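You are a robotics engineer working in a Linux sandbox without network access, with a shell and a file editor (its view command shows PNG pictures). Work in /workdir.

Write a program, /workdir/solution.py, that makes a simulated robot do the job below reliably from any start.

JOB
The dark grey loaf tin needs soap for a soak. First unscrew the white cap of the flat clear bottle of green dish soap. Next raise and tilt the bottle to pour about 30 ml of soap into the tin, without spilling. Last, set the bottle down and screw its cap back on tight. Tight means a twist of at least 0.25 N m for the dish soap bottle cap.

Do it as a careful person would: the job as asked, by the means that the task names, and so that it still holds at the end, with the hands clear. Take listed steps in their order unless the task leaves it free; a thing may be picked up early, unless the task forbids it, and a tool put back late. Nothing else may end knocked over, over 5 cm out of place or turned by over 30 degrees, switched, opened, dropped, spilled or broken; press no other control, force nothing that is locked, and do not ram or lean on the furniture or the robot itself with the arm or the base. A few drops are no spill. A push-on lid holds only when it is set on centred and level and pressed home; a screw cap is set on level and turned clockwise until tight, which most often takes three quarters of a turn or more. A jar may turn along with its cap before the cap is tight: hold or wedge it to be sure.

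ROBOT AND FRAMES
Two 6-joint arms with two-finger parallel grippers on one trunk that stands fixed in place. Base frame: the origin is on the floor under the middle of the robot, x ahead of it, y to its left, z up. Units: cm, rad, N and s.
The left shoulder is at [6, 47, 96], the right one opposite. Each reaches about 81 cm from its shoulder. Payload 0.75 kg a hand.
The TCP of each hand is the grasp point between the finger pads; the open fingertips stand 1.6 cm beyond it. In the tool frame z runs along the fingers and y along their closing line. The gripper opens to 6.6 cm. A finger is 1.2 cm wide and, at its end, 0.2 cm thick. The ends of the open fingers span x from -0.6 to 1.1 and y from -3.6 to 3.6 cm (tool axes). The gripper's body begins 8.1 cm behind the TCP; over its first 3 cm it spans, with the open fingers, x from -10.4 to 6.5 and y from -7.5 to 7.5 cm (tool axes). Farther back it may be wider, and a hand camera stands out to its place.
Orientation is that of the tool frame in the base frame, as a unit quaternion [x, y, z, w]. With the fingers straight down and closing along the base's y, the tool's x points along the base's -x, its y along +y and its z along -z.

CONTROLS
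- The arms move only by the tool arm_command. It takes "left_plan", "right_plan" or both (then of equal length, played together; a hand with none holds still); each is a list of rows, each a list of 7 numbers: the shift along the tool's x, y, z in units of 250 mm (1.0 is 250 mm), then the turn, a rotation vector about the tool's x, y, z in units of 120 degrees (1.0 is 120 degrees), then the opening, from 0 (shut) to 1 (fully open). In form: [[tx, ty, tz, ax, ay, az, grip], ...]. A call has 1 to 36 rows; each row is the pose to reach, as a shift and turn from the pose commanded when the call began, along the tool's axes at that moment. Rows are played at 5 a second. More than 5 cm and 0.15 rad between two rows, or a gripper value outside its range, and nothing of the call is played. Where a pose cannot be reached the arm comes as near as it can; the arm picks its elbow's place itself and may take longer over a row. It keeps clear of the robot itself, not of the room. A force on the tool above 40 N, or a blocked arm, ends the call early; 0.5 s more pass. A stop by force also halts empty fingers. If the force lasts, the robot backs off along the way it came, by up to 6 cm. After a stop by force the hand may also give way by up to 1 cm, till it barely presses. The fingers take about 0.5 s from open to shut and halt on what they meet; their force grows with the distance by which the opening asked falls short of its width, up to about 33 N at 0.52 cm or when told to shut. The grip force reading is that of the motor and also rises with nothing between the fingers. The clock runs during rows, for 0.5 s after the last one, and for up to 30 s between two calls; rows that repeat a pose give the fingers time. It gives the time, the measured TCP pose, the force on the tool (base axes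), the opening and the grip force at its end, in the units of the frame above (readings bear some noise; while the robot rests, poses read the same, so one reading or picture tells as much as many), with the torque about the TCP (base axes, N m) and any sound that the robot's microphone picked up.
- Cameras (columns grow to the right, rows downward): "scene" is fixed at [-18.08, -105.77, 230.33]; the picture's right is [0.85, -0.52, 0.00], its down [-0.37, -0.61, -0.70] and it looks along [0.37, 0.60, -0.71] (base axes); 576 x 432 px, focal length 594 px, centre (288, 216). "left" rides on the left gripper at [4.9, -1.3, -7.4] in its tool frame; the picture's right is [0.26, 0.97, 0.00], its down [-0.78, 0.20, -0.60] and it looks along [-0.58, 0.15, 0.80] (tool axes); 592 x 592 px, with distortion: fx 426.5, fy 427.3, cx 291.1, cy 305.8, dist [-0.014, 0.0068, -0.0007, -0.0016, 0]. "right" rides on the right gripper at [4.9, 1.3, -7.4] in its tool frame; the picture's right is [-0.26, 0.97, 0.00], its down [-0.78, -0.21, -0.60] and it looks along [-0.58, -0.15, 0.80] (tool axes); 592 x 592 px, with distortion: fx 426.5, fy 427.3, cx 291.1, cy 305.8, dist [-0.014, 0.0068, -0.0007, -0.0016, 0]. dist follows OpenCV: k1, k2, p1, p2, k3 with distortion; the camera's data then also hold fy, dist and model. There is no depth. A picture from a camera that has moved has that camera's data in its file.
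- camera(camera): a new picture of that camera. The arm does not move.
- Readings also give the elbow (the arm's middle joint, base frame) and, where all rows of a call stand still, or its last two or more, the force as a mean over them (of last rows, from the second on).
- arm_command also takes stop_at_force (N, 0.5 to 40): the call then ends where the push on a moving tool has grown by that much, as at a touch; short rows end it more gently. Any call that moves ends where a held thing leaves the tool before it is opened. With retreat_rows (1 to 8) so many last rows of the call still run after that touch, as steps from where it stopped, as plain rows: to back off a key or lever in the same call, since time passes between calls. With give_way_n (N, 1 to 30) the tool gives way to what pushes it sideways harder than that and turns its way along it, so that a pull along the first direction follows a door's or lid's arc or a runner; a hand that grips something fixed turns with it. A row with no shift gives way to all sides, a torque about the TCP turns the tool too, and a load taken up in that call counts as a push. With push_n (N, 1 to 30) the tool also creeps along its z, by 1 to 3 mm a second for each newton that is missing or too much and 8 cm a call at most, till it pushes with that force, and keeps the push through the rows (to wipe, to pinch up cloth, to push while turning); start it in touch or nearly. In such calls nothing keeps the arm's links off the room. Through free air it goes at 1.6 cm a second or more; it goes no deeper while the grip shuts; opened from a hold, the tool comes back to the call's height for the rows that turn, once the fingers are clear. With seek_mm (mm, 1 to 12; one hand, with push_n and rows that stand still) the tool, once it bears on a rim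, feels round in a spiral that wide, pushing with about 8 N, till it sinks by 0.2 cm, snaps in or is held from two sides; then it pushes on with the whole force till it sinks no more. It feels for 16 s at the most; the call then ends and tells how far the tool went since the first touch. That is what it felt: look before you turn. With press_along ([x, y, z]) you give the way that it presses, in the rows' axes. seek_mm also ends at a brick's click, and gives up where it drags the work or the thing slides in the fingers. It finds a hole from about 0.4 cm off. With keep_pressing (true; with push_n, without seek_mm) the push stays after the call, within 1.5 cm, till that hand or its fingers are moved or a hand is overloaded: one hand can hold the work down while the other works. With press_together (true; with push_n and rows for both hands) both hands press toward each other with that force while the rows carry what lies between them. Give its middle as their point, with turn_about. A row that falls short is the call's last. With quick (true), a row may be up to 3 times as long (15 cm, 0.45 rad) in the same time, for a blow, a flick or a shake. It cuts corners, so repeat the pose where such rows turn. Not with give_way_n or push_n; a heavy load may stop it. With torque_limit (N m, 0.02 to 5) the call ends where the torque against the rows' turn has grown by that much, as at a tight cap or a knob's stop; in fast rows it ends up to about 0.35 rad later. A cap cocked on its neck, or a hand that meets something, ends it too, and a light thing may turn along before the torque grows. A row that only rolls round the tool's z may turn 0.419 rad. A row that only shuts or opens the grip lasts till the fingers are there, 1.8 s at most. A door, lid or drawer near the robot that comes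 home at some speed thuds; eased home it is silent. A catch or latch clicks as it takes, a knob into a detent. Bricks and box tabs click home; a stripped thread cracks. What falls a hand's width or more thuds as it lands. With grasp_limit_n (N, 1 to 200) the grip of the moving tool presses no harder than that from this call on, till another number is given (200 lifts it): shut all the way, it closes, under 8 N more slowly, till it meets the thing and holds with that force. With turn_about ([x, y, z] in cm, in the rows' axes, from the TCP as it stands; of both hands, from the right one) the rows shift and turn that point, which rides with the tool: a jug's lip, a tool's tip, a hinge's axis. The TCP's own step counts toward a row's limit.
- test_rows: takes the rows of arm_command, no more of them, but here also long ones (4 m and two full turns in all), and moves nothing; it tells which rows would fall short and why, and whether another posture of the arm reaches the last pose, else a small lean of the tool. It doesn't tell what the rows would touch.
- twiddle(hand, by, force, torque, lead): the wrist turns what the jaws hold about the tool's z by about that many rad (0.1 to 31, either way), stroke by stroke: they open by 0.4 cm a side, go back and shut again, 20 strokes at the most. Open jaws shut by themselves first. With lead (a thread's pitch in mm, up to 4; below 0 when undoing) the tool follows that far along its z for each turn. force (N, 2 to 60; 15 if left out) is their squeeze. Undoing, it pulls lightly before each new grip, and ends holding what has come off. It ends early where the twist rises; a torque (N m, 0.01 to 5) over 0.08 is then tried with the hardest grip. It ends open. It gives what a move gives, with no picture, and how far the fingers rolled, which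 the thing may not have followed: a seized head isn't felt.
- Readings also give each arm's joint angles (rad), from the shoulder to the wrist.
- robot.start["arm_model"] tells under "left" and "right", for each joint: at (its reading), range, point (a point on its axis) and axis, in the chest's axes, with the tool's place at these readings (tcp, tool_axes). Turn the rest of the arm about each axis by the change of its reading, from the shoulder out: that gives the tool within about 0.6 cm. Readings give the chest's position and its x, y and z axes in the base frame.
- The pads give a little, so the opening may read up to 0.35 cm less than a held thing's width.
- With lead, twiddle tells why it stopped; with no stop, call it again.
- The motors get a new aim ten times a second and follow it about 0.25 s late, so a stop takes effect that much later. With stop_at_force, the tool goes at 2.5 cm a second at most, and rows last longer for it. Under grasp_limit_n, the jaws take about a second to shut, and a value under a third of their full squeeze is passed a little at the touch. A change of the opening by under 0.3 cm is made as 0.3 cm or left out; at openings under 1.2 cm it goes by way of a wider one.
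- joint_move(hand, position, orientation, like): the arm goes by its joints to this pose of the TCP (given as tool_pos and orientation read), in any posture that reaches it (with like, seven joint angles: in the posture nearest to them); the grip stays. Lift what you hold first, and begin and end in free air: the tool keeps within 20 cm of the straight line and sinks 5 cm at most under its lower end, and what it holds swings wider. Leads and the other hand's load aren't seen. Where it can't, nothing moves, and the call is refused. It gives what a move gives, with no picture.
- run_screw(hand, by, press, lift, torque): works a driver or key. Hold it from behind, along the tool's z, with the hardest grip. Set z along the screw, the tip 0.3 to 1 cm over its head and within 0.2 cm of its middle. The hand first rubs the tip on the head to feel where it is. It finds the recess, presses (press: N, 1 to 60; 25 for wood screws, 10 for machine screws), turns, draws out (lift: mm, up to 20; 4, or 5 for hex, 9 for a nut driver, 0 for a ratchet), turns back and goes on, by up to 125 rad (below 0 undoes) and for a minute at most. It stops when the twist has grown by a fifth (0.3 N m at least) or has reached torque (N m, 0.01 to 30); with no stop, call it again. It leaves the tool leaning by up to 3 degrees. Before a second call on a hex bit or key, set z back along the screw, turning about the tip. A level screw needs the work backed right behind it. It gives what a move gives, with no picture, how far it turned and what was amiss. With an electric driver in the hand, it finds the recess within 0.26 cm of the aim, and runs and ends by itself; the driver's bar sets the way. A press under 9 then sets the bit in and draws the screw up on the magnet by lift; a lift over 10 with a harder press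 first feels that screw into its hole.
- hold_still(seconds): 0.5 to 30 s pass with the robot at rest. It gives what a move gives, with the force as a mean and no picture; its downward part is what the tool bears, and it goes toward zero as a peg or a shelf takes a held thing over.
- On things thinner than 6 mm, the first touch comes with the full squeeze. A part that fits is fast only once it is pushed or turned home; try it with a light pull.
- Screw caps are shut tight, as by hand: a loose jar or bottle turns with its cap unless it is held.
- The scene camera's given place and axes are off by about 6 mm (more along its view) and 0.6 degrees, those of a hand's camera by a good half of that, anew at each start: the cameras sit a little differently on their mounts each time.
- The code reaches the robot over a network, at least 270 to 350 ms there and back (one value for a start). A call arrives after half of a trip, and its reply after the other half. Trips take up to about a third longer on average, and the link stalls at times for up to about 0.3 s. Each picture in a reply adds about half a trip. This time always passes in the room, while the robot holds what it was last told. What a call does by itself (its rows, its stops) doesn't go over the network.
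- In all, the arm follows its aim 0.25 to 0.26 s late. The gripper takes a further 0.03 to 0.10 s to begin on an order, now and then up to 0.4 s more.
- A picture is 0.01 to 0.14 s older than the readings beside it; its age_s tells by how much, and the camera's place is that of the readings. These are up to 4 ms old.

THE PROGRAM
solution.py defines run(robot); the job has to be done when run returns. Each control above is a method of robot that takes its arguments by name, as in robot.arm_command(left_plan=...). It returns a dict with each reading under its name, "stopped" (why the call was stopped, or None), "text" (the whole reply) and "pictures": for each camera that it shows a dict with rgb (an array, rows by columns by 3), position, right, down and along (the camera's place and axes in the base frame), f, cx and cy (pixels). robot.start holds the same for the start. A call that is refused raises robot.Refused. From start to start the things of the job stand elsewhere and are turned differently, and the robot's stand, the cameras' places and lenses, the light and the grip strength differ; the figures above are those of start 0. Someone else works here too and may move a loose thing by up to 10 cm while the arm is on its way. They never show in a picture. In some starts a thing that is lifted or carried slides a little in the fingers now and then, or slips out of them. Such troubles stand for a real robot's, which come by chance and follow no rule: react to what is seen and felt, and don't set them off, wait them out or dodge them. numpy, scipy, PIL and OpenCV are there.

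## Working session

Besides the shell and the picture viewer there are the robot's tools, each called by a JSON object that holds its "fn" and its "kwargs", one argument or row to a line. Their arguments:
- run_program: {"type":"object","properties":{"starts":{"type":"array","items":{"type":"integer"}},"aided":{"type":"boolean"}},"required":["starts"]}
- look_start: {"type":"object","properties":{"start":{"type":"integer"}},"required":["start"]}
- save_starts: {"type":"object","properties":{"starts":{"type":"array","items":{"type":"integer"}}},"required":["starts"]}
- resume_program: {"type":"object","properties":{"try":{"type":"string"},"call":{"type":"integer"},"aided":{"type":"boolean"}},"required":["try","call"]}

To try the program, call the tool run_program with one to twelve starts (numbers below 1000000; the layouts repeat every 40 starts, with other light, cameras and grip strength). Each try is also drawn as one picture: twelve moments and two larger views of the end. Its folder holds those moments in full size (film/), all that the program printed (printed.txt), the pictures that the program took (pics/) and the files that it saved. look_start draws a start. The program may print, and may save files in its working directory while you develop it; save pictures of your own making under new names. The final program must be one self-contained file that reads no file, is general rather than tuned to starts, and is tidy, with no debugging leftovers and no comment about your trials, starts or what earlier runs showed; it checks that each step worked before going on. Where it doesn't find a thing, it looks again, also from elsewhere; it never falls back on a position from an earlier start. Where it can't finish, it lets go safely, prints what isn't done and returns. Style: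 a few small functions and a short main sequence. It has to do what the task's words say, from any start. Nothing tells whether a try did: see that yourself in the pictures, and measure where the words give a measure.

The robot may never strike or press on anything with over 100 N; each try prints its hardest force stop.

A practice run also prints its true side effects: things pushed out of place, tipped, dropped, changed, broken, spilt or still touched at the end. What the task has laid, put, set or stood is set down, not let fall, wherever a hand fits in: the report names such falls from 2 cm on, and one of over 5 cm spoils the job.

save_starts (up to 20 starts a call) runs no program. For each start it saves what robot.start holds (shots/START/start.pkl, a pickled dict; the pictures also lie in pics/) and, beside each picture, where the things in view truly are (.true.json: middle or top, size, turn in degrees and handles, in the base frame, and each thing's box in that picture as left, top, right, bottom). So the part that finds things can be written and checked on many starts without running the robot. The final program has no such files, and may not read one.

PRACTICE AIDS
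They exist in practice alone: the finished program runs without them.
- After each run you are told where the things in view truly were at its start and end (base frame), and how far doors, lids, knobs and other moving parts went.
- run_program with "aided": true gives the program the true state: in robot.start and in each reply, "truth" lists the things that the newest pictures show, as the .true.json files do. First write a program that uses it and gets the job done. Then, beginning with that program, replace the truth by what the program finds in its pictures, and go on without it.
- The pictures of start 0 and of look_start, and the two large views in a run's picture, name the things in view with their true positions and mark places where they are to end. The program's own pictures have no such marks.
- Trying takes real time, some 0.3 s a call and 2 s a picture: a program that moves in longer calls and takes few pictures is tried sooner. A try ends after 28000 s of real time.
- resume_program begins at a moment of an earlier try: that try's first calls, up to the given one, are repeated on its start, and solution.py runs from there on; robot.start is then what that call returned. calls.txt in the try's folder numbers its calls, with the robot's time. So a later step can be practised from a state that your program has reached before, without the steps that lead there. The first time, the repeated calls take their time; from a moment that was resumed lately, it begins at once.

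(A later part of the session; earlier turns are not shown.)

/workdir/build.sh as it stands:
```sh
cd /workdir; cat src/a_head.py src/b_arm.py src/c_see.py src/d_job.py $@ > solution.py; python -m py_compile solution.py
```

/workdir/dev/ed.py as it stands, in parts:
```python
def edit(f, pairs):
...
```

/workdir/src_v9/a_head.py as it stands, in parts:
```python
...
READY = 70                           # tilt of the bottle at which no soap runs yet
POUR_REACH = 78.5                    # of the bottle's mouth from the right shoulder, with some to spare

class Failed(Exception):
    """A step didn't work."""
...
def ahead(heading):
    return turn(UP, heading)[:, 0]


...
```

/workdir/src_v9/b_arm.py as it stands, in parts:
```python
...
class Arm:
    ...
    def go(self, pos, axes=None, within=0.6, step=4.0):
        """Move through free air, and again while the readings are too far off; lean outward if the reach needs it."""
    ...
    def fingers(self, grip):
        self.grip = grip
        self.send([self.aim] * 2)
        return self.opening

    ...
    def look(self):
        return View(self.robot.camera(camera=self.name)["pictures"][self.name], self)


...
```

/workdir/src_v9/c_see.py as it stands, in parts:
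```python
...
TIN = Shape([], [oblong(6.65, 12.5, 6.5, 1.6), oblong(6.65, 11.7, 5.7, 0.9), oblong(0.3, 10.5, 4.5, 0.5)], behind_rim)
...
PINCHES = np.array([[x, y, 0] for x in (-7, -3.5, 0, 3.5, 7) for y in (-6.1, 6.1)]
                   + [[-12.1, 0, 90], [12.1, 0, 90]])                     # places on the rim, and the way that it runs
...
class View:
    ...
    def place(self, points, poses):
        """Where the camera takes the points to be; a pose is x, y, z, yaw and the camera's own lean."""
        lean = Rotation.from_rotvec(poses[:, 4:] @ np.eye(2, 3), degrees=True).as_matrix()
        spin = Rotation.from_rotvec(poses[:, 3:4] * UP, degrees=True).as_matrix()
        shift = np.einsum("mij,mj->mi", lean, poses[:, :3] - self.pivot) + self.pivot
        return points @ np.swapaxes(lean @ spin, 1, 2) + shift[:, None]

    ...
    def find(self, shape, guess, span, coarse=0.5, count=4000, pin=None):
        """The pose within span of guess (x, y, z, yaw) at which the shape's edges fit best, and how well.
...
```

```bash
cd /workdir && cat src/d_job.py
```

```text
# ---------------------------------------------------------------- finding things

def overview(arm, heading, pitch):
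    """A picture from high up, and the middle of the worktop that it shows."""
    axes = attitude(heading, pitch, 165)
    arm.go(arm.shoulder + 23 * ahead(heading) + 50.5 * UP + arm.HAND * axes[:, 2], axes, within=4)
    return arm.look(), arm.shoulder + 62 * ahead(heading)


def find_tin(left):
    """The tin's pose, and the x of the worktop's front edge, where its speckles end."""
    for heading, pitch in ((-35, 38), (-20, 34), (-50, 42), (-35, 30)):
        view, middle = overview(left, heading, pitch)
        tin, fit = view.find(TIN, [*middle[:2], COUNTER, 0], [22, 25, 1.5, 100], 0.8, 30000)
        if fit > 0.6:
            x, y = np.mgrid[45:23.5:-0.25, 0:28:0.125]
            at = view.pixels(view.place(np.dstack([x, y, 0 * x]).reshape(-1, 3), tin[None] * [0, 0, 1, 0, 1, 1]))
            grey = np.log(view.sample(view.rgb, at.reshape(x.shape)).mean(axis=2) + 10)
            grain = np.median(np.abs(ndimage.gaussian_filter1d(grey, 1.5) - ndimage.gaussian_filter1d(grey, 4)), axis=1)
            return tin, x[np.argmax(np.cumsum(grain - 0.45 * np.percentile(grain, 80))), 0]
    raise Failed("the tin is not to be seen")


def search_bottle(view, middle, reach, least):
    """The pose of the bottle under one of the white caps in view; None if nothing fits better than least."""
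    found = [(None, least)]
    for place in view.caps(middle, reach)[:4]:
        if max(fit for _, fit in found) < least + 0.06:
            found += [view.find(BOTTLE, [*place, yaw], [7, 7, 2, 30], 0.3, 1500, CAP_TOP) for yaw in range(0, 360, 45)]
    return max(found, key=lambda pose_and_fit: pose_and_fit[1])[0]


def close_in(arm, bottle, pitch, roll, least, looks):
    """The bottle's pose as this arm reads it, from looks ever nearer to its top; None if it isn't there."""
    for back, above, reach in looks:
        if bottle is not None:
            heading = arm.facing(bottle)
            arm.go(on_top(bottle, above) - back * ahead(heading), attitude(heading, pitch, roll), within=1)
            bottle = search_bottle(arm.look(), bottle, reach, least)
    return bottle


def from_front(right, guess):
    return close_in(right, guess, 0, 165, 0.52, ((12, 6, 13), (5.5, 2.5, 5)))


def from_above(left, guess):
    """Two looks half a turn apart cancel the camera's own offset."""
    first = close_in(left, guess, 90, 0, 0.38, ((8, 6, 12), (0, 2.5, 4)))
    if first is None:
        raise Failed("the left hand doesn't see the bottle")
    left.go(on_top(first, 2.5), attitude(left.facing(first), 90, 160), 0.8)
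    second, fit = left.look().find(BOTTLE, first[:4], [2, 2, 1, 20], 0.25)
    return (first + second) / 2 if fit > 0.36 else first


def find_bottle(right):
    for heading, pitch in ((36, 32), (22, 32), (50, 36), (62, 45), (36, 24)):
        bottle = from_front(right, search_bottle(*overview(right, heading, pitch), 24, 0.48))
        if bottle is not None:
            return bottle
    raise Failed("the bottle is not to be seen")


def slide(first, view):
    """By how many cm the cap between the fingers has shifted since the first picture."""
    at, scale = first.pixels(first.pivot), first.lens[0, 0] / np.linalg.norm(first.pivot - first.eye)
    then, now = (ndimage.gaussian_filter(v.edges * v.free, 1.5) for v in (first, view))
    rows, columns = np.indices(then.shape)
    then *= np.abs(columns + 1j * rows - at) < 1.7 * scale
    likeness = np.fft.ifft2(np.fft.fft2(now) * np.conj(np.fft.fft2(then))).real
    shift = np.hypot(wrap(rows, len(rows)), wrap(columns, len(columns.T))) / scale
    return shift.flat[np.argmax(likeness * (shift < 3))]


def floor_colour(view, tin):
    """The logarithm of the colours on the tin's floor; nan where it doesn't show."""
    at = view.pixels(view.place(FLOOR.reshape(-1, 3), tin[None])).reshape(FLOOR.shape[:2])
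    shown = view.sample(view.free, at) & ~behind_rim(FLOOR, turn(UP, -tin[3]) @ (view.eye - tin[:3]))
    return np.where(shown[..., None], np.log(view.sample(cv2.GaussianBlur(view.rgb, (0, 0), 1), at) + 10), np.nan)


def puddle(change):
    """The soap in ml. It covers what has turned green, or gleams beside the green; the greener, the deeper it lies."""
    tint, light = change @ [-0.5, 1, -0.5], change[..., 0]
    green = tint > 0.06
    parts, count = ndimage.label(ndimage.binary_opening(green, iterations=2))
    if not count:
        return 0.0
    sizes = np.bincount(parts.ravel()) * (np.arange(count + 1) > 0)
    gleam = light > np.nanmedian(light[~green]) + 0.14
    wet = ndimage.binary_dilation(sizes[parts] > 0.15 * sizes.max(), iterations=10, mask=green | gleam).astype(np.uint8)
    cv2.fillConvexPoly(wet, cv2.convexHull(cv2.findNonZero(wet)), 1)
    nearest_shown = ndimage.distance_transform_edt(np.isnan(light), return_distances=False, return_indices=True)
    depth = np.clip(0.06 + 0.95 * np.percentile(tint[ndimage.binary_erosion(green, iterations=2)], 75), 0.24, 0.42)
    return depth * 0.2 ** 2 * wet[tuple(nearest_shown)].sum()


def on_top(bottle, above=0.0):
    return bottle[:3] + (CAP_TOP + above) * UP


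def plumb(pose):
    """The turn that sets a hand truly level, from the lean that its camera saw."""
    return Rotation.from_rotvec([*pose[4:], 0], degrees=True).as_matrix()


def on_tin(points, tin):
    return np.asarray(points) @ turn(UP, tin[3]).T + tin[:3]


def tin_gap(points, tin):
    beyond = np.abs((points - tin[:3]) @ turn(UP, tin[3]))[..., :2] - [12.5, 6.5]
    return np.linalg.norm(np.maximum(beyond, 0), axis=-1) + np.minimum(beyond.max(axis=-1), 0)


def worktop_points(x_from, x_to, y_from, y_to):
    return np.mgrid[x_from:x_to:0.5, y_from:y_to:0.5, COUNTER:COUNTER + 1].reshape(3, -1).T


# ---------------------------------------------------------------- the job

class Job:
    def __init__(self, robot):
        self.robot, self.left, self.right = robot, Arm(robot, "left"), Arm(robot, "right")
        self.tin = self.bottle = None        # poses, as the left arm sees them
        self.spot = self.heading = None      # where the bottle is opened and closed, and the right arm's way to it
        self.upright = self.level = None     # the left hand's axes, truly plumb; the turn that levels the right hand
        self.stand = self.seat = None        # the right hand's pose on the standing bottle; the left's place on the cap
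        self.offset = None                   # how differently the two arms read one place
        self.dragged = np.zeros(3)           # how far the tin has been drawn from its place
        self.trail = []                      # the right arm's way since it raised the open bottle
        self.cap, self.soap = "tight", 0.0

    # The tin

    def drag_tin(self, shift):
        """The left hand pinches the tin's rim, well away from the bottle, and slides it along."""
        left, tin = self.left, self.tin
        rims, walls = on_tin(PINCHES * [1, 1, 0] + 6.2 * UP, tin), tin[3] + PINCHES[:, 2]
        room = 57 - np.maximum(left.distance(rims), left.distance(rims + shift))
        if self.spot is not None:
            room = np.minimum(room, np.linalg.norm((rims - self.spot)[:, :2], axis=1) - 15)
        best = np.argmax(room - 0.9 * np.maximum(room, 0) - [2 * abs(ahead(wall) @ unit(shift)) for wall in walls])
        rim, heading = rims[best], left.facing(rims[best])
        axes = plumb(tin) @ attitude(heading, 80, wrap(heading - walls[best], 180))
        try:
            left.go(rim - 20 * axes[:, 2], axes, 8)
            left.go(rim - 6 * axes[:, 2], axes, 1)
            left.go(rim, axes, 0.5, step=1.5)
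            near, fit = left.look().find(TIN, tin[:4], [6, 6, 1.5, 15], 0.4, 12000)
            if left.fingers(0) > 0.15:
                left.go(rim + shift, axes, step=2.5)
        except Failed as trouble:
            print("The tin wasn't moved:", trouble)
        led = left.pos - rim
        left.withdraw(7)
        left.go(left.pos - 13 * left.axes[:, 2], within=8)
        self.tin, _ = find_tin(left)
        self.dragged += min(np.array([led, (self.tin - tin)[:3]]) * [1, 1, 0], key=np.linalg.norm)

    def pull_tin(self, reach):
        """Draw the tin nearer if the bottle's mouth wouldn't get well over it."""
        self.tin, _ = find_tin(self.left)
        for _ in range(4):
            short = self.right.distance(on_tin(INSIDE, self.tin)).min() - reach
            if short > 0:
                self.drag_tin(-(short + 1.5) * ahead(self.right.facing(self.tin)))

    def return_tin(self):
        """Slide the tin back if it has been drawn far."""
        for _ in range(4):
            if np.linalg.norm(self.dragged) > 3.3:
                self.tin, _ = find_tin(self.left)
                self.drag_tin(unit(self.dragged) - self.dragged)
        self.park()

    # Getting hold of the bottle

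    def choose_spot(self):
        """A place for the bottle that both hands reach, clear of the tin and of the worktop's edge."""
        self.tin, edge = find_tin(self.left)

        def room(p):
            hand = p + np.array([[-8, -7.5, 0], [-14, -7.5, 0]]) @ turn(UP, self.right.facing(p)).T
            return min(2 * (p[0] - edge - 4.5), tin_gap(p, self.tin) - 6, tin_gap(hand, self.tin).min() - 2,
                       42 - self.left.distance(p), 75.5 - self.right.distance(p))
        self.spot = max(worktop_points(edge, 50, 0, 40), key=room)
        self.heading = self.right.facing(self.spot)

    def way_round_tin(self, start):
        """The corner of the shortest way to the spot that keeps the bottle off the tin."""
        corners = worktop_points(self.spot[0] - 2, max(start[0], self.spot[0]) + 1,
                                 min(start[1], self.spot[1]) - 5, self.spot[1])
        share = np.linspace(0.1, 1, 19)[:, None, None]
        legs = [end + share * (corners - end) for end in (start, self.spot)]
        gap = tin_gap(np.concatenate(legs), self.tin).min(axis=0)
        length = sum(np.linalg.norm((corners - end)[:, :2], axis=1) for end in (start, self.spot))
        return corners[np.argmin(length - 20 * np.minimum(gap, 9.5))]

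    def fetch(self, bottle):
        """The right hand takes the bottle by its cap and stands it where both hands reach it."""
        right = self.right
        cap, heading = on_top(bottle, -1.2), right.facing(bottle)
        axes = plumb(bottle) @ attitude(heading, 0)
        right.go(cap - 5.5 * ahead(heading) + 3 * UP, axes, 1)
        right.go(cap - 4.5 * ahead(heading), axes, 0.3)
        right.go(cap, axes, 0.3, step=1.5)
        if not 2.4 < right.fingers(0) < 3.3:
            raise Failed("the right hand missed the cap")
        right.rest()
        self.choose_spot()
        way = [(cap + LIFT * UP, axes)]
        for place in (self.way_round_tin(bottle[:3]), self.spot):
            way += between(way[-1], (np.r_[place[:2], cap[2] + LIFT], turn(UP, right.facing(place) - heading) @ axes))
        first = right.look()
        for pose in way:
            right.go(*pose, within=0.5, step=2)
            if slide(first, right.look()) > 0.4:
                right.lower(right.pos, right.axes)
                raise Slipped("the bottle slid in the right hand")
        right.lower(right.pos - LIFT * UP, right.axes)
        self.let_go()

    def park(self):
        """The left hand waits above the height of the bottle and out of its way."""
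        self.left.go(self.left.shoulder + [21, 0, 24], attitude(0, 90), within=3)

    def let_go(self):
        """Both hands open and draw back, where they are low enough to be near something."""
        if self.left.pos[2] < COUNTER + 26:
            self.left.withdraw(max(COUNTER + 26 - self.left.pos[2], 3.5))
        self.park()
        if self.right.pos[2] < COUNTER + 26:
            self.right.withdraw(7)
            self.right.withdraw(8)

    def grip_cap(self, roll, depth):
        """The left hand takes the cap from above with the middle of its pads, as their edges may catch on it."""
        left, bottle = self.left, self.bottle
        self.upright = plumb(bottle) @ attitude(left.facing(bottle), 90)
        axes = self.upright @ turn(UP, roll)
        left.go(on_top(bottle, 2.5), axes, 0.3)
        left.go(on_top(bottle, -depth) - 0.15 * axes[:, 0], axes, 0.15, step=1.5)
        left.rest()
        return 2.6 < left.fingers(0) < 3.3

    def square_up(self):
        """The left hand turns the bottle's narrow side to the right hand, and draws it nearer if it stands far off."""
        left, bottle = self.left, self.spot
        for _ in range(4):
            bottle = self.bottle = from_above(left, bottle)
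            askew = wrap(self.heading - bottle[3], 180)
            shift = (self.spot - bottle[:3]) * [1, 1, 0]
            far = np.linalg.norm(shift) > 5 or left.distance(bottle[:3]) > max(left.distance(self.spot) + 1, 43.5)
            if abs(askew) < 10 and not far:
                return self.park()
            if self.grip_cap(80, 0.4):
                if far:
                    pos, axes = left.pos, left.axes
                    for place in (pos + 1.2 * UP, pos + shift + 1.2 * UP, pos + shift):
                        left.go(place, axes, step=1.5)
                    left.rest()
                left.roll(-np.radians(askew), rate=0.15)
            left.withdraw(3)
        raise Failed("the bottle couldn't be placed to suit both hands")

    def hold_bottle(self):
        right = self.right
        bottle = from_front(right, self.bottle)
        if bottle is None or np.linalg.norm(bottle[:2] - self.bottle[:2]) > 5:
            raise Failed("the right hand doesn't see the bottle where it stood")
        self.level = plumb(bottle)
        waist, axes = self.stand = bottle[:3] + WAIST_HEIGHT * UP, self.level @ attitude(self.heading, 0)
        right.go(on_top(bottle, 2.5) - 8 * ahead(self.heading), axes, 1)
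        right.go(waist - 7 * ahead(self.heading), axes, 0.4)
        right.go(waist, axes, 0.3, step=1.5)
        self.grip_waist()

    def grip_waist(self):
        """The right hand closes on the bottle's flat sides and holds it down on the worktop."""
        if not 3.2 < self.right.fingers(0) < 4.6:
            raise Failed("the right hand didn't get hold of the bottle")
        self.right.rest(1.5)

    # Opening

    def right_height(self):
        self.right.read(self.robot.hold_still(seconds=0.5))
        return self.right.pos[2]

    def unscrew(self):
        left = self.left
        for _ in range(3):
            self.bottle = from_above(left, self.bottle)
            if self.grip_cap(160, 0.75):
                self.seat, standing, self.cap = left.pos, self.right_height(), "loose"
                self.offset = (self.right.pos - left.pos) * [1, 1, 0]
                left.roll(-5.6, rise=0.3, rate=0.25)
                left.go(self.seat + 3 * UP, step=1, within=3)
                if left.fingers(0) > 2.6 and left.pos[2] - self.seat[2] - (self.right_height() - standing) > 1.2:
                    self.cap = "off"
                    return left.go(self.seat + 5 * UP, within=1.5, step=2)
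                left.go(self.seat + 0.5 * UP, step=1)
            left.withdraw(4)
        raise Failed("the cap didn't come off")

    def open_bottle(self):
        for tries_left in range(8)[::-1]:
            bottle = find_bottle(self.right)
            try:
                self.fetch(bottle)
                self.square_up()
                self.hold_bottle()
                return self.unscrew()
            except Failed as trouble:
                if not tries_left or self.cap != "tight":
                    raise
                print("Beginning again:", trouble)
                self.let_go()

    # Pouring

    def carry(self, pos, axes):
        """Take the open bottle to a pose that it will pass again on its way back."""
        self.right.go(pos, axes, within=1.5, step=2.5)
        self.trail.append(self.right.joints)

    def raise_bottle(self):
        """Lift the bottle into a pose in which the wrist bends down, the way that leaves it room to roll."""
        right, (waist, axes) = self.right, self.stand
        for _ in range(3):
            try:
                right.go(waist + 1.5 * UP, axes, step=1.5)
                self.carry(waist + 8 * UP, axes)
                return self.carry(right.shoulder + 66 * ahead(self.heading) + 22 * UP, attitude(self.heading, 15))
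            except Slipped:
                self.trail = []
                right.fingers(1)
                right.go(waist, axes, 0.3, step=1.5)
                self.grip_waist()
        raise Failed("the bottle keeps slipping out of the right hand")

    def tipped(self, point, tilt):
        """The right hand's pose with the bottle tilted so far towards a point."""
        heading = self.right.facing(point) - 25
        pos = point + self.offset - (MOUTH_HEIGHT - WAIST_HEIGHT + 0.8) * ahead(heading + 90)
        pos -= 4 * (1 - tilt / READY) * ahead(heading)
        pos[2] = COUNTER + np.interp(tilt, [0, 30, READY], [29, 24, 19.2])
        return pos, self.level @ attitude(heading, 0, -tilt)

    def pour_point(self):
        """The point nearest to the tin's middle over which the right hand can bring the bottle's mouth."""
        points = on_tin(INSIDE, self.tin)
        stretch = np.array([self.right.stretch(*self.tipped(p, READY)) for p in points])
        if stretch.min() > Arm.LONGEST + 0.003:
            raise Failed("the tin stands out of reach")
        return points[np.argmin(np.linalg.norm(INSIDE * [1, 3, 0], axis=1) + 2000 * np.maximum(stretch - 0.985, 0))]

    def watch_pose(self):
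        """A pose high beside the tin from which the left hand, cap and all, sees it past its fingers."""
        left, heading = self.left, self.left.facing(self.tin) - 10
        for pitch in range(68, 40, -2):
            axes = attitude(heading, pitch, wrap(heading - self.tin[3] + 150, 180) - 60) @ PAST_FINGERS
            pos = self.tin[:3] + 3 * UP - 42 * attitude(heading, pitch)[:, 2] - axes @ LEFT_CAMERA
            if left.stretch(pos, axes) < 0.97:
                break
        return pos, axes

    def make_way(self):
        """The left hand keeps out of the bottle's way between the spot and the tin."""
        pos, axes = self.watch_pose()
        self.left.go(np.maximum(pos, [0, self.spot[1] + 14, 0]), axes, within=2)

    def aim_mouth(self):
        """Bring the bottle's mouth over the tin, where it stands now; gives a picture of that."""
        for tilt in (0, 30):
            self.carry(*self.tipped(self.pour_point(), tilt))
        for _ in range(5):
            self.right.go(*self.tipped(self.pour_point(), READY), within=0.4, step=2)
            self.right.rest()
            self.left.go(*self.watch_pose(), within=2)
            self.left.rest()
            view = self.left.look()
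            tin, fit = view.find(TIN, self.tin[:4], [12, 12, 1.5, 40], 0.6, 20000)
            before, self.tin = self.tin, tin if fit > 0.5 else find_tin(self.left)[0]
            if fit > 0.5 and np.linalg.norm((tin - before)[:2]) < 1:
                return view
        raise Failed("the bottle couldn't be aimed at the tin")

    def pour(self):
        """Dip the bottle's mouth again and again, deeper while little runs, until the puddle has its size."""
        self.make_way()
        self.raise_bottle()
        first, tilt = self.aim_mouth(), READY + 10
        while tilt < 125:
            self.right.roll(-np.radians(tilt - READY), rate=0.12)
            self.right.roll(np.radians(tilt - READY), rate=0.12)
            view = self.left.look()
            then, now = (v.match(TIN, self.tin, self.tin[None], 3)[0, 0] for v in (first, view))
            if now < 0.4 * then:
                raise Failed("the tin is no longer where it stood")
            before, self.soap = self.soap, puddle(floor_colour(view, self.tin) - floor_colour(first, self.tin))
            gain, missing = self.soap - before, SOAP - self.soap
            if missing < 1 + max(gain, 0) / 2:
                return
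            tilt += 2.5 if self.soap < 0.5 else np.clip((min(missing, 5) - gain) / 3, -1, 1.2)
        raise Failed("too little soap came out")

    # Closing

    def regrip(self, shift):
        """The right hand lets the bottle stand on its own and takes it anew, so much farther ahead."""
        right, (waist, axes) = self.right, self.stand
        place = np.r_[right.pos[:2], waist[2]] + shift * ahead(self.heading)
        right.rest()
        right.fingers(1)
        right.go(place, axes, 0.3, step=1)
        self.grip_waist()

    def set_down(self):
        right, (waist, axes) = self.right, self.stand
        if self.trail:
            self.make_way()
            while self.trail:
                right.drive(self.trail.pop(), step=2.5)
            right.go(waist + 4 * UP, axes, 0.4, step=2)
            right.lower(waist + 2 * UP, axes)
            self.regrip(0)

    def over_neck(self, axes):
        """Where the left hand has to be for the cap to sit tight, and how far its fingertips stand out beyond it."""
        left, neck, out = self.left, self.bottle, ahead(self.left.facing(self.bottle))
        for back, above in ((1.7, 6), (2.4, 3), (2.6, 3.5), (2.2, 4)):
            left.go(on_top(neck, above) - back * out, axes, 0.8)
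            view = left.look()
            cap, cap_fit = view.find(CAP, [*(left.pos - (CAP_TOP - 0.5) * UP), 0], [1, 1, 1.5, 0], 0.1)
            view.hide(view.place(CAP_SKIN[0].reshape(-1, 3), cap[None])[0])
            found, fit = view.find(OPEN, [*neck[:2], self.bottle[2], self.heading], [3, 3, 0.3, 15], 0.2, 8000)
            held, mouth = view.place(np.array([MOUTH_HEIGHT * UP]), np.array([cap, found]))[:, 0]
            if above < 6 and cap_fit > 0.5 and fit > 0.35 and np.linalg.norm((found - neck)[:2]) < 0.8:
                return left.pos + (mouth - held) @ plumb(self.bottle) + 0.1 * out, max(held[2] - left.pos[2] + 0.2, 0)
            if fit > 0.3:
                neck = found
        return np.r_[neck[:2], self.seat[2]], 0.5

    def feel_for_thread(self, goal, tips):
        """Bear down on the cap and lead it round until it has sunk over the rim; tells whether it has."""
        left = self.left
        left.bear_down([left.aim] * 12)
        sunk = max(self.seat[2] + 0.8, goal[2] + 0.7, left.pos[2] - tips - 0.85)
        for radius in (0.45, 0.6, 0.8, 1.0, 1.2):
            if left.pos[2] > sunk and left.opening > 2.5:
                left.stir(goal, radius)
        height = left.pos[2]
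        left.anchor()
        return goal[2] - 0.6 < height <= sunk

    def seat_cap(self):
        left, axes = self.left, self.upright @ turn(UP, -160)
        for _ in range(6):
            goal, tips = self.over_neck(axes)
            shifted = (goal + self.offset - self.right.pos) @ ahead(self.heading)     # along the right hand's fingers
            if abs(shifted) > 0.8:
                self.regrip(np.clip(shifted, -2.5, 2.5))
                continue
            left.go(goal + 3.5 * UP, axes, 0.3)
            left.go(goal + 2.5 * UP, axes, 0.12, step=1)
            seated = self.feel_for_thread(goal, tips)
            if left.opening < 2.5:
                raise Slipped("the cap is lost")
            if seated:
                self.cap = "loose"
                return
            left.go(goal + 4 * UP, axes, 1, step=1)
        raise Failed("the cap didn't go onto the neck")

    def tighten(self):
        """Turn clockwise, stroke by stroke, until the twist is high twice in a row; tells whether the cap ran true."""
        left, stops, turned = self.left, 0, 0
        for _ in range(8):
            before = left.joints[6]
            left.roll(before + 2.8, rise=-0.15, rate=0.15, torque_limit=0.33)
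            turned += before - left.joints[6]
            stops = stops + 1 if left.twist > 0.32 else 0
            left.rest()
            if stops > 1 and before - left.joints[6] < 0.6:
                return turned > 3
            left.fingers(0.8)
            left.roll(left.joints[6], rise=np.clip(self.seat[2] + 0.3 - left.pos[2], -1.5, 0.3))
            if left.fingers(0) < 2.5:
                raise Slipped("the left hand missed the cap")
        return False

    def close_bottle(self):
        self.set_down()
        for tries_left in range(3)[::-1]:
            self.seat_cap()
            if self.tighten():
                self.cap = "tight"
                return self.let_go()
            if tries_left:
                self.left.withdraw(4)
                self.unscrew()
        raise Failed("the cap doesn't get tight")

    def lay_cap_down(self):
        if self.cap == "off" and self.left.opening > 2.5:
            place = self.spot + [0, 15, CAP_HEIGHT]
            axes = attitude(self.left.facing(place), 90)
            self.left.go(place + 26 * UP, axes, 2)
            self.left.go(place + 3 * UP, axes, step=2.5)
            self.left.lower(place + 0.5 * UP, axes)

    def give_up(self):
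        for step in ([self.set_down] if self.trail else []) + [self.lay_cap_down, self.let_go]:
            try:
                step()
            except (Failed, self.robot.Refused) as trouble:
                print("While letting go:", trouble)


def run(robot):
    job = Job(robot)
    try:
        for reach in (POUR_REACH, POUR_REACH - 4):
            job.pull_tin(reach)
            job.open_bottle()
            try:
                job.pour()
            except Failed as trouble:
                print("The pouring was broken off:", trouble)
            job.close_bottle()
            if job.soap > 0:
                break
        job.return_tin()
    except (Failed, robot.Refused) as trouble:
        print("The job is not finished:", trouble)
        job.give_up()
    print(f"About {job.soap:.0f} ml of {SOAP:.0f} ml are in the tin; the cap is {job.cap}.")
```

```bash
cd /workdir && cat dev/t22.py && cat build.sh && python - <<'E'
import sys; sys.path.insert(0,'dev')
from ed import edit
edit('src/d_job.py', [
("""            near, fit = left.look().find(TIN, tin[:4], [6, 6, 1.5, 15], 0.4, 12000)
            if left.fingers(0) > 0.15:
""",
"""            rim = centre_on_rim(left, tin, PINCHES[best])
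            if left.fingers(0) > 0.15:
"""),
("""def slide(first, view):""",
'''def centre_on_rim(left, tin, pinch):
    """Bring the rim midway between the open fingers, so that they don't shift the tin as they close."""
    view = left.look()
    near, fit = view.find(TIN, tin[:4], [6, 6, 1.5, 15], 0.4, 12000)
    if fit > 0.45:
        if np.linalg.norm((near - tin)[:2]) > 3:
            raise Failed("the tin is no longer where it stood")
        rim, across = view.place(np.array([[*pinch[:2], 6.65]]), near[None])[0, 0], ahead(near[3] + pinch[2] + 90)
        left.go(left.pos + (rim - left.pos) @ across * across, within=0.4, step=1.5)
    return left.pos


def slide(first, view):'''),
])
edit('src/a_head.py', [("POUR_REACH = 78.5 ", "POUR_REACH = 79.2 ")])
E
sed -n '/def drag_tin/,/def pull_tin/p' src/d_job.py
```

```text
def _run(robot):
    job = Job(robot); job.pull_tin(POUR_REACH); job.park()
cd /workdir; cat src/a_head.py src/b_arm.py src/c_see.py src/d_job.py $@ > solution.py; python -m py_compile solution.py
    def drag_tin(self, shift):
        """The left hand pinches the tin's rim, well away from the bottle, and slides it along."""
        left, tin = self.left, self.tin
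        rims, walls = on_tin(PINCHES * [1, 1, 0] + 6.2 * UP, tin), tin[3] + PINCHES[:, 2]
        room = 57 - np.maximum(left.distance(rims), left.distance(rims + shift))
        if self.spot is not None:
            room = np.minimum(room, np.linalg.norm((rims - self.spot)[:, :2], axis=1) - 15)
        best = np.argmax(room - 0.9 * np.maximum(room, 0) - [2 * abs(ahead(wall) @ unit(shift)) for wall in walls])
        rim, heading = rims[best], left.facing(rims[best])
        axes = plumb(tin) @ attitude(heading, 80, wrap(heading - walls[best], 180))
        try:
            left.go(rim - 20 * axes[:, 2], axes, 8)
            left.go(rim - 6 * axes[:, 2], axes, 1)
            left.go(rim, axes, 0.5, step=1.5)
            rim = centre_on_rim(left, tin, PINCHES[best])
            if left.fingers(0) > 0.15:
                left.go(rim + shift, axes, step=2.5)
        except Failed as trouble:
            print("The tin wasn't moved:", trouble)
        led = left.pos - rim
        left.withdraw(7)
        left.go(left.pos - 13 * left.axes[:, 2], within=8)
        self.tin, _ = find_tin(left)
        self.dragged += min(np.array([led, (self.tin - tin)[:3]]) * [1, 1, 0], key=np.linalg.norm)

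    def pull_tin(self, reach):
```

```bash
cd /workdir && printf '\ndef _run(robot):\n    job = Job(robot); job.pull_tin(78.5); job.park()\n' > dev/t22.py && sh build.sh dev/hook.py dev/t22.py && cat dev/hook.py | head -80
```

```text
# ---- development logging
import re, pickle, builtins, traceback, sys
_out = open('out.txt', 'w')
def log(*a): builtins.print(*a, file=_out, flush=True)
def print(*a): log('SAYS', *a); builtins.print(*a)
np.set_printoptions(precision=2, suppress=True, linewidth=170)
def _where():
    f = sys._getframe(2); names = []
    while f and f.f_code.co_name != 'run':
        names.append(f.f_code.co_name); f = f.f_back
    return '<'.join(n for n in names if n not in ('send', 'drive', '<listcomp>', '<genexpr>', 'job', '_run', 'look', 'look_from', '_find', '_search', 'g', 'attempt', '_rest'))
class Spy:
    def __init__(s, robot):
        s._r = robot; s.start = robot.start; s.Refused = robot.Refused; s.LOG = []; s.last = robot.start; s.n = 0; s.T = {}; s.note(robot.start)
    def note(s, r):
        for t in r.get('truth', []): s.T[t['name']] = t
    def brief(s):
        if 'tin' in _where() and 'loaf tin' in s.T: t = s.T['loaf tin']; return f"TIN{t['centre']} y{t['yaw']:.0f} t{t['tilt']}"
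        return ' '.join(f"{k}{t['centre']} y{t['yaw']:.0f} t{t['tilt']}" for k, t in (('B', s.T.get('dish soap bottle')), ('C', s.T.get('dish soap bottle cap'))) if t)
    def __getattr__(s, name):
        f = getattr(s._r, name)
        def call(**k):
            r = f(**k); s.n += 1; s.note(r)
            if name == 'camera':
                c = k['camera']
                s.LOG.append(dict(tag=_where(), cam=c, n=s.n, pic=r['pictures'][c], r=dict(truth=list(s.T.values())), last={a: b for a, b in s.last.items() if a not in ('pictures', 'truth', 'arm_model')}))
                log(f'{s.n} PIC{len(s.LOG) - 1} {c} {_where()}')
            elif 'time' in r:
                s.last = r; h = k.get('hand') or ('left' if 'left_plan' in k else 'right')
                ex = ' | '.join(l for l in r['text'].split('\n') if not re.match('(left|right)(_| joints allow)|chest|time|stops so', l))
                log(f"{s.n} {r['time']:.0f}s {h[0]} {_where()} {np.array(r[h + '_tool_pos'])} o{r[h + '_opening']} q{np.array(r[h + '_joint angles'])[[0, 1, 3, 4, 5, 6]]} F{np.round(r[h + '_ft_force'])} Mz{r[h + '_moment'][2]} {s.brief()} {r['stopped'] or ''} {ex}")
            return r
        return call
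_SPY = [None]; _quiet = [0]; _all = []
def _report(shape, pose, fit, guess, span):
    spy = _SPY[0]; nm = {id(BOTTLE): 'BOTTLE', id(TIN): 'TIN', id(CAP): 'CAP', id(OPEN): 'OPEN'}.get(id(shape), '?')
    t = spy.T.get({'TIN': 'loaf tin', 'CAP': 'dish soap bottle cap'}.get(nm, 'dish soap bottle')); e = ''
    if t and nm != '?':
        c = np.array(t['centre'], float)
        if nm in ('BOTTLE', 'OPEN') and 'dish soap bottle cap' in spy.T and nm == 'BOTTLE': c = np.array(spy.T['dish soap bottle cap']['centre'], float)
        d = pose[:3] - c + [0, 0, {'TIN': 3.5, 'OPEN': 10.7}.get(nm, 20.8)]; e = f"err{d} yaw{wrap(pose[3] - t['yaw'], 180):.0f}" + (' MISS' if np.linalg.norm(d) > 4 else '')
    spy.LOG[-1].setdefault('fits', []).append((nm, pose, fit, np.array(guess, float), span))
    log(f'   FIT {nm} {fit:.2f} {pose} {e}')
_find0 = View.find
def _find(self, shape, guess, span, *a, **k):
    pose, fit = _find0(self, shape, guess, span, *a, **k)
    _all.append((pose, fit))
    if not _quiet[0]: _report(shape, pose, fit, guess, span)
    return pose, fit
View.find = _find
_search0 = search_bottle
def _search(view, middle, reach, *a):
    _quiet[0] = 1; _all.clear()
    try: pose = _search0(view, middle, reach, *a)
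    finally: _quiet[0] = 0
    p, fit = max(_all, key=lambda f: f[1])
    _report(BOTTLE, p, fit, middle, reach)
    if pose is None or len(_all) > 8: log('   SEARCH', len(_all) // 8, 'NONE' if pose is None else '')
    return pose
search_bottle = _search
_puddle0 = puddle
def puddle(g):
    v = _puddle0(g); w = ndimage.binary_opening(g @ [-.5, 1, -.5] > .06, iterations=2); J = _JOB[0]; e = ''
    if v > .5:
        c = FLOOR[w].mean(0); d = on_tin(c, J.tin) - J.pour_point(); h = J.right.facing(J.tin) - 25
        e = f'at{c[:2]} off{(d @ turn(UP, h + 90))[:2]}'
    log(f'   SOAP {v:.1f} {e} shown{np.isfinite(g).mean():.2f}'); return v
_slide0 = slide
def slide(a, b):
    v = _slide0(a, b); log(f'   SLIDE {v:.2f}'); return v
_JOB = [None]; _init0 = Job.__init__
def _init(self, robot): _init0(self, robot); _JOB[0] = self
Job.__init__ = _init
def _after(name, *attrs):
    f = getattr(Job, name, None)
    def g(self, *a, **k):
        r = f(self, *a, **k); log('   NOTE', name, *[f'{t}={getattr(self, t, None)}' for t in attrs], r if r is not None else ''); return r
    if f: setattr(Job, name, g)
_after('choose_spot', 'spot'); _after('over_neck', 'seat'); _after('pour', 'soap'); _after('unscrew', 'offset'); _after('tighten'); _after('drag_tin', 'dragged')
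```

{"fn": "run_program", "kwargs": {
  "starts": [152,77,137,150,70,32],
  "aided": true
}}

```text
start 152: the program ran to its end; ended at 23 s after 5 calls; force stops 0; side effects: none; picture: runs/062_start152/film.png
truly, at the start (base frame, cm): dish soap bottle middle [56.4, -8.0, 100.7], turned -39.0 degrees; loaf tin middle [53.4, 24.5, 93.5], turned 9.0 degrees; porridge bowl middle [60.5, 43.5, 93.4], turned -90.0 degrees; dish brush middle [32.0, 80.0, 92.0], turned -90.0 degrees; used fork middle [60.0, 56.0, 91.1], turned -6.0 degrees; greasy spoon middle [60.0, 61.0, 90.9], turned 3.0 degrees; mug of coffee middle [59.0, 71.5, 94.7], turned -120.0 degrees
truly, at the end (base frame, cm): dish soap bottle middle [56.4, -8.0, 100.7], turned -39.0 degrees; loaf tin middle [53.4, 24.5, 93.5], turned 9.0 degrees; dish brush middle [32.0, 80.0, 92.0], turned -90.0 degrees; porridge bowl middle [60.5, 43.5, 93.4], turned -90.0 degrees

start 77: the program ran to its end; ended at 59 s after 18 calls; force stops 0; side effects: none; picture: runs/062_start77/film.png
truly, at the start (base frame, cm): dish soap bottle middle [57.9, -1.5, 100.7], turned -76.0 degrees; loaf tin middle [52.0, 23.3, 93.5], turned 169.0 degrees; porridge bowl middle [60.5, 43.5, 93.4], turned -90.0 degrees; dish brush middle [32.0, 80.0, 92.0], turned -90.0 degrees; used fork middle [60.0, 56.0, 91.1], turned -6.0 degrees; greasy spoon middle [60.0, 61.0, 90.9], turned 3.0 degrees; mug of coffee middle [59.0, 71.5, 94.7], turned -120.0 degrees
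truly, at the end (base frame, cm): dish soap bottle middle [57.9, -1.5, 100.7], turned -76.0 degrees; loaf tin middle [48.4, 17.4, 93.5], turned 170.0 degrees; dish brush middle [32.0, 80.0, 92.0], turned -90.0 degrees; porridge bowl middle [60.5, 43.5, 93.4], turned -90.0 degrees
truly, parts that move: top drawer slides from 0 (shut) to 420 (open) mm: 0 at the start, 0 to 0 on the way, 0 at the end; kettle switch turns from 0 (shut) to 14 (open) degrees: 0 at the start, 0 to 0 on the way, 0 at the end; second drawer slides from 0 (shut) to 420 (open) mm: 0 at the start, 0 to 0 on the way, 0 at the end

start 137: the program ran to its end; ended at 56 s after 19 calls; force stops 0; side effects: loaf tin was pushed out of place; picture: runs/062_start137/film.png
truly, at the start (base frame, cm): dish soap bottle middle [55.1, -4.9, 100.7], turned -15.0 degrees; loaf tin middle [67.1, 22.0, 93.5], turned -3.0 degrees; dish brush middle [42.0, 80.0, 92.0], turned -90.0 degrees
truly, at the end (base frame, cm): dish soap bottle middle [55.1, -4.9, 100.7], turned -15.0 degrees; loaf tin middle [62.1, 17.0, 93.5], turned 1.0 degrees; dish brush middle [42.0, 80.0, 92.0], turned -90.0 degrees
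truly, parts that move: top drawer slides from 0 (shut) to 420 (open) mm: 0 at the start, 0 to 0 on the way, 0 at the end; second drawer slides from 0 (shut) to 420 (open) mm: 0 at the start, 0 to 0 on the way, 0 at the end; kettle switch turns from 0 (shut) to 14 (open) degrees: 0 at the start, 0 to 0 on the way, 0 at the end

start 150: the program ran to its end; ended at 65 s after 21 calls; force stops 0; side effects: none; picture: runs/062_start150/film.png
truly, at the start (base frame, cm): dish soap bottle middle [63.2, -6.4, 100.7], turned -43.0 degrees; loaf tin middle [52.2, 26.8, 93.5], turned -175.0 degrees; porridge bowl middle [60.5, 43.5, 93.4], turned -90.0 degrees; dish brush middle [32.0, 80.0, 92.0], turned -90.0 degrees; used fork middle [60.0, 56.0, 91.1], turned -6.0 degrees; greasy spoon middle [60.0, 61.0, 90.9], turned 3.0 degrees; mug of coffee middle [59.0, 71.5, 94.7], turned -120.0 degrees
truly, at the end (base frame, cm): dish soap bottle middle [63.2, -6.4, 100.7], turned -43.0 degrees; loaf tin middle [50.5, 24.4, 93.5], turned -173.0 degrees; dish brush middle [32.0, 80.0, 92.0], turned -90.0 degrees; porridge bowl middle [60.5, 43.5, 93.4], turned -90.0 degrees
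truly, parts that move: top drawer slides from 0 (shut) to 420 (open) mm: 0 at the start, 0 to 0 on the way, 0 at the end; kettle switch turns from 0 (shut) to 14 (open) degrees: 0 at the start, 0 to 0 on the way, 0 at the end

start 70: the program ran to its end; ended at 63 s after 20 calls; force stops 0; side effects: none; picture: runs/062_start70/film.png
truly, at the start (base frame, cm): dish soap bottle middle [63.2, -6.4, 100.7], turned -43.0 degrees; loaf tin middle [52.2, 26.8, 93.5], turned -175.0 degrees; porridge bowl middle [60.5, 43.5, 93.4], turned -90.0 degrees; dish brush middle [32.0, 80.0, 92.0], turned -90.0 degrees; used fork middle [60.0, 56.0, 91.1], turned -6.0 degrees; greasy spoon middle [60.0, 61.0, 90.9], turned 3.0 degrees; mug of coffee middle [59.0, 71.5, 94.7], turned -120.0 degrees
truly, at the end (base frame, cm): dish soap bottle middle [63.2, -6.4, 100.7], turned -43.0 degrees; loaf tin middle [50.5, 25.1, 93.5], turned -172.0 degrees; dish brush middle [32.0, 80.0, 92.0], turned -90.0 degrees; porridge bowl middle [60.5, 43.5, 93.4], turned -90.0 degrees
truly, parts that move: top drawer slides from 0 (shut) to 420 (open) mm: 0 at the start, 0 to 0 on the way, 0 at the end; kettle switch turns from 0 (shut) to 14 (open) degrees: 0 at the start, 0 to 0 on the way, 0 at the end; second drawer slides from 0 (shut) to 420 (open) mm: 0 at the start, 0 to 0 on the way, 0 at the end

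start 32: the program ran to its end; ended at 23 s after 5 calls; force stops 0; side effects: none; picture: runs/062_start32/film.png
truly, at the start (base frame, cm): dish soap bottle middle [56.4, -8.0, 100.7], turned -39.0 degrees; loaf tin middle [53.4, 24.5, 93.5], turned 9.0 degrees; porridge bowl middle [60.5, 43.5, 93.4], turned -90.0 degrees; dish brush middle [32.0, 80.0, 92.0], turned -90.0 degrees; used fork middle [60.0, 56.0, 91.1], turned -6.0 degrees; greasy spoon middle [60.0, 61.0, 90.9], turned 3.0 degrees; mug of coffee middle [59.0, 71.5, 94.7], turned -120.0 degrees
truly, at the end (base frame, cm): dish soap bottle middle [56.4, -8.0, 100.7], turned -39.0 degrees; loaf tin middle [53.4, 24.5, 93.5], turned 9.0 degrees; dish brush middle [32.0, 80.0, 92.0], turned -90.0 degrees; porridge bowl middle [60.5, 43.5, 93.4], turned -90.0 degrees
```

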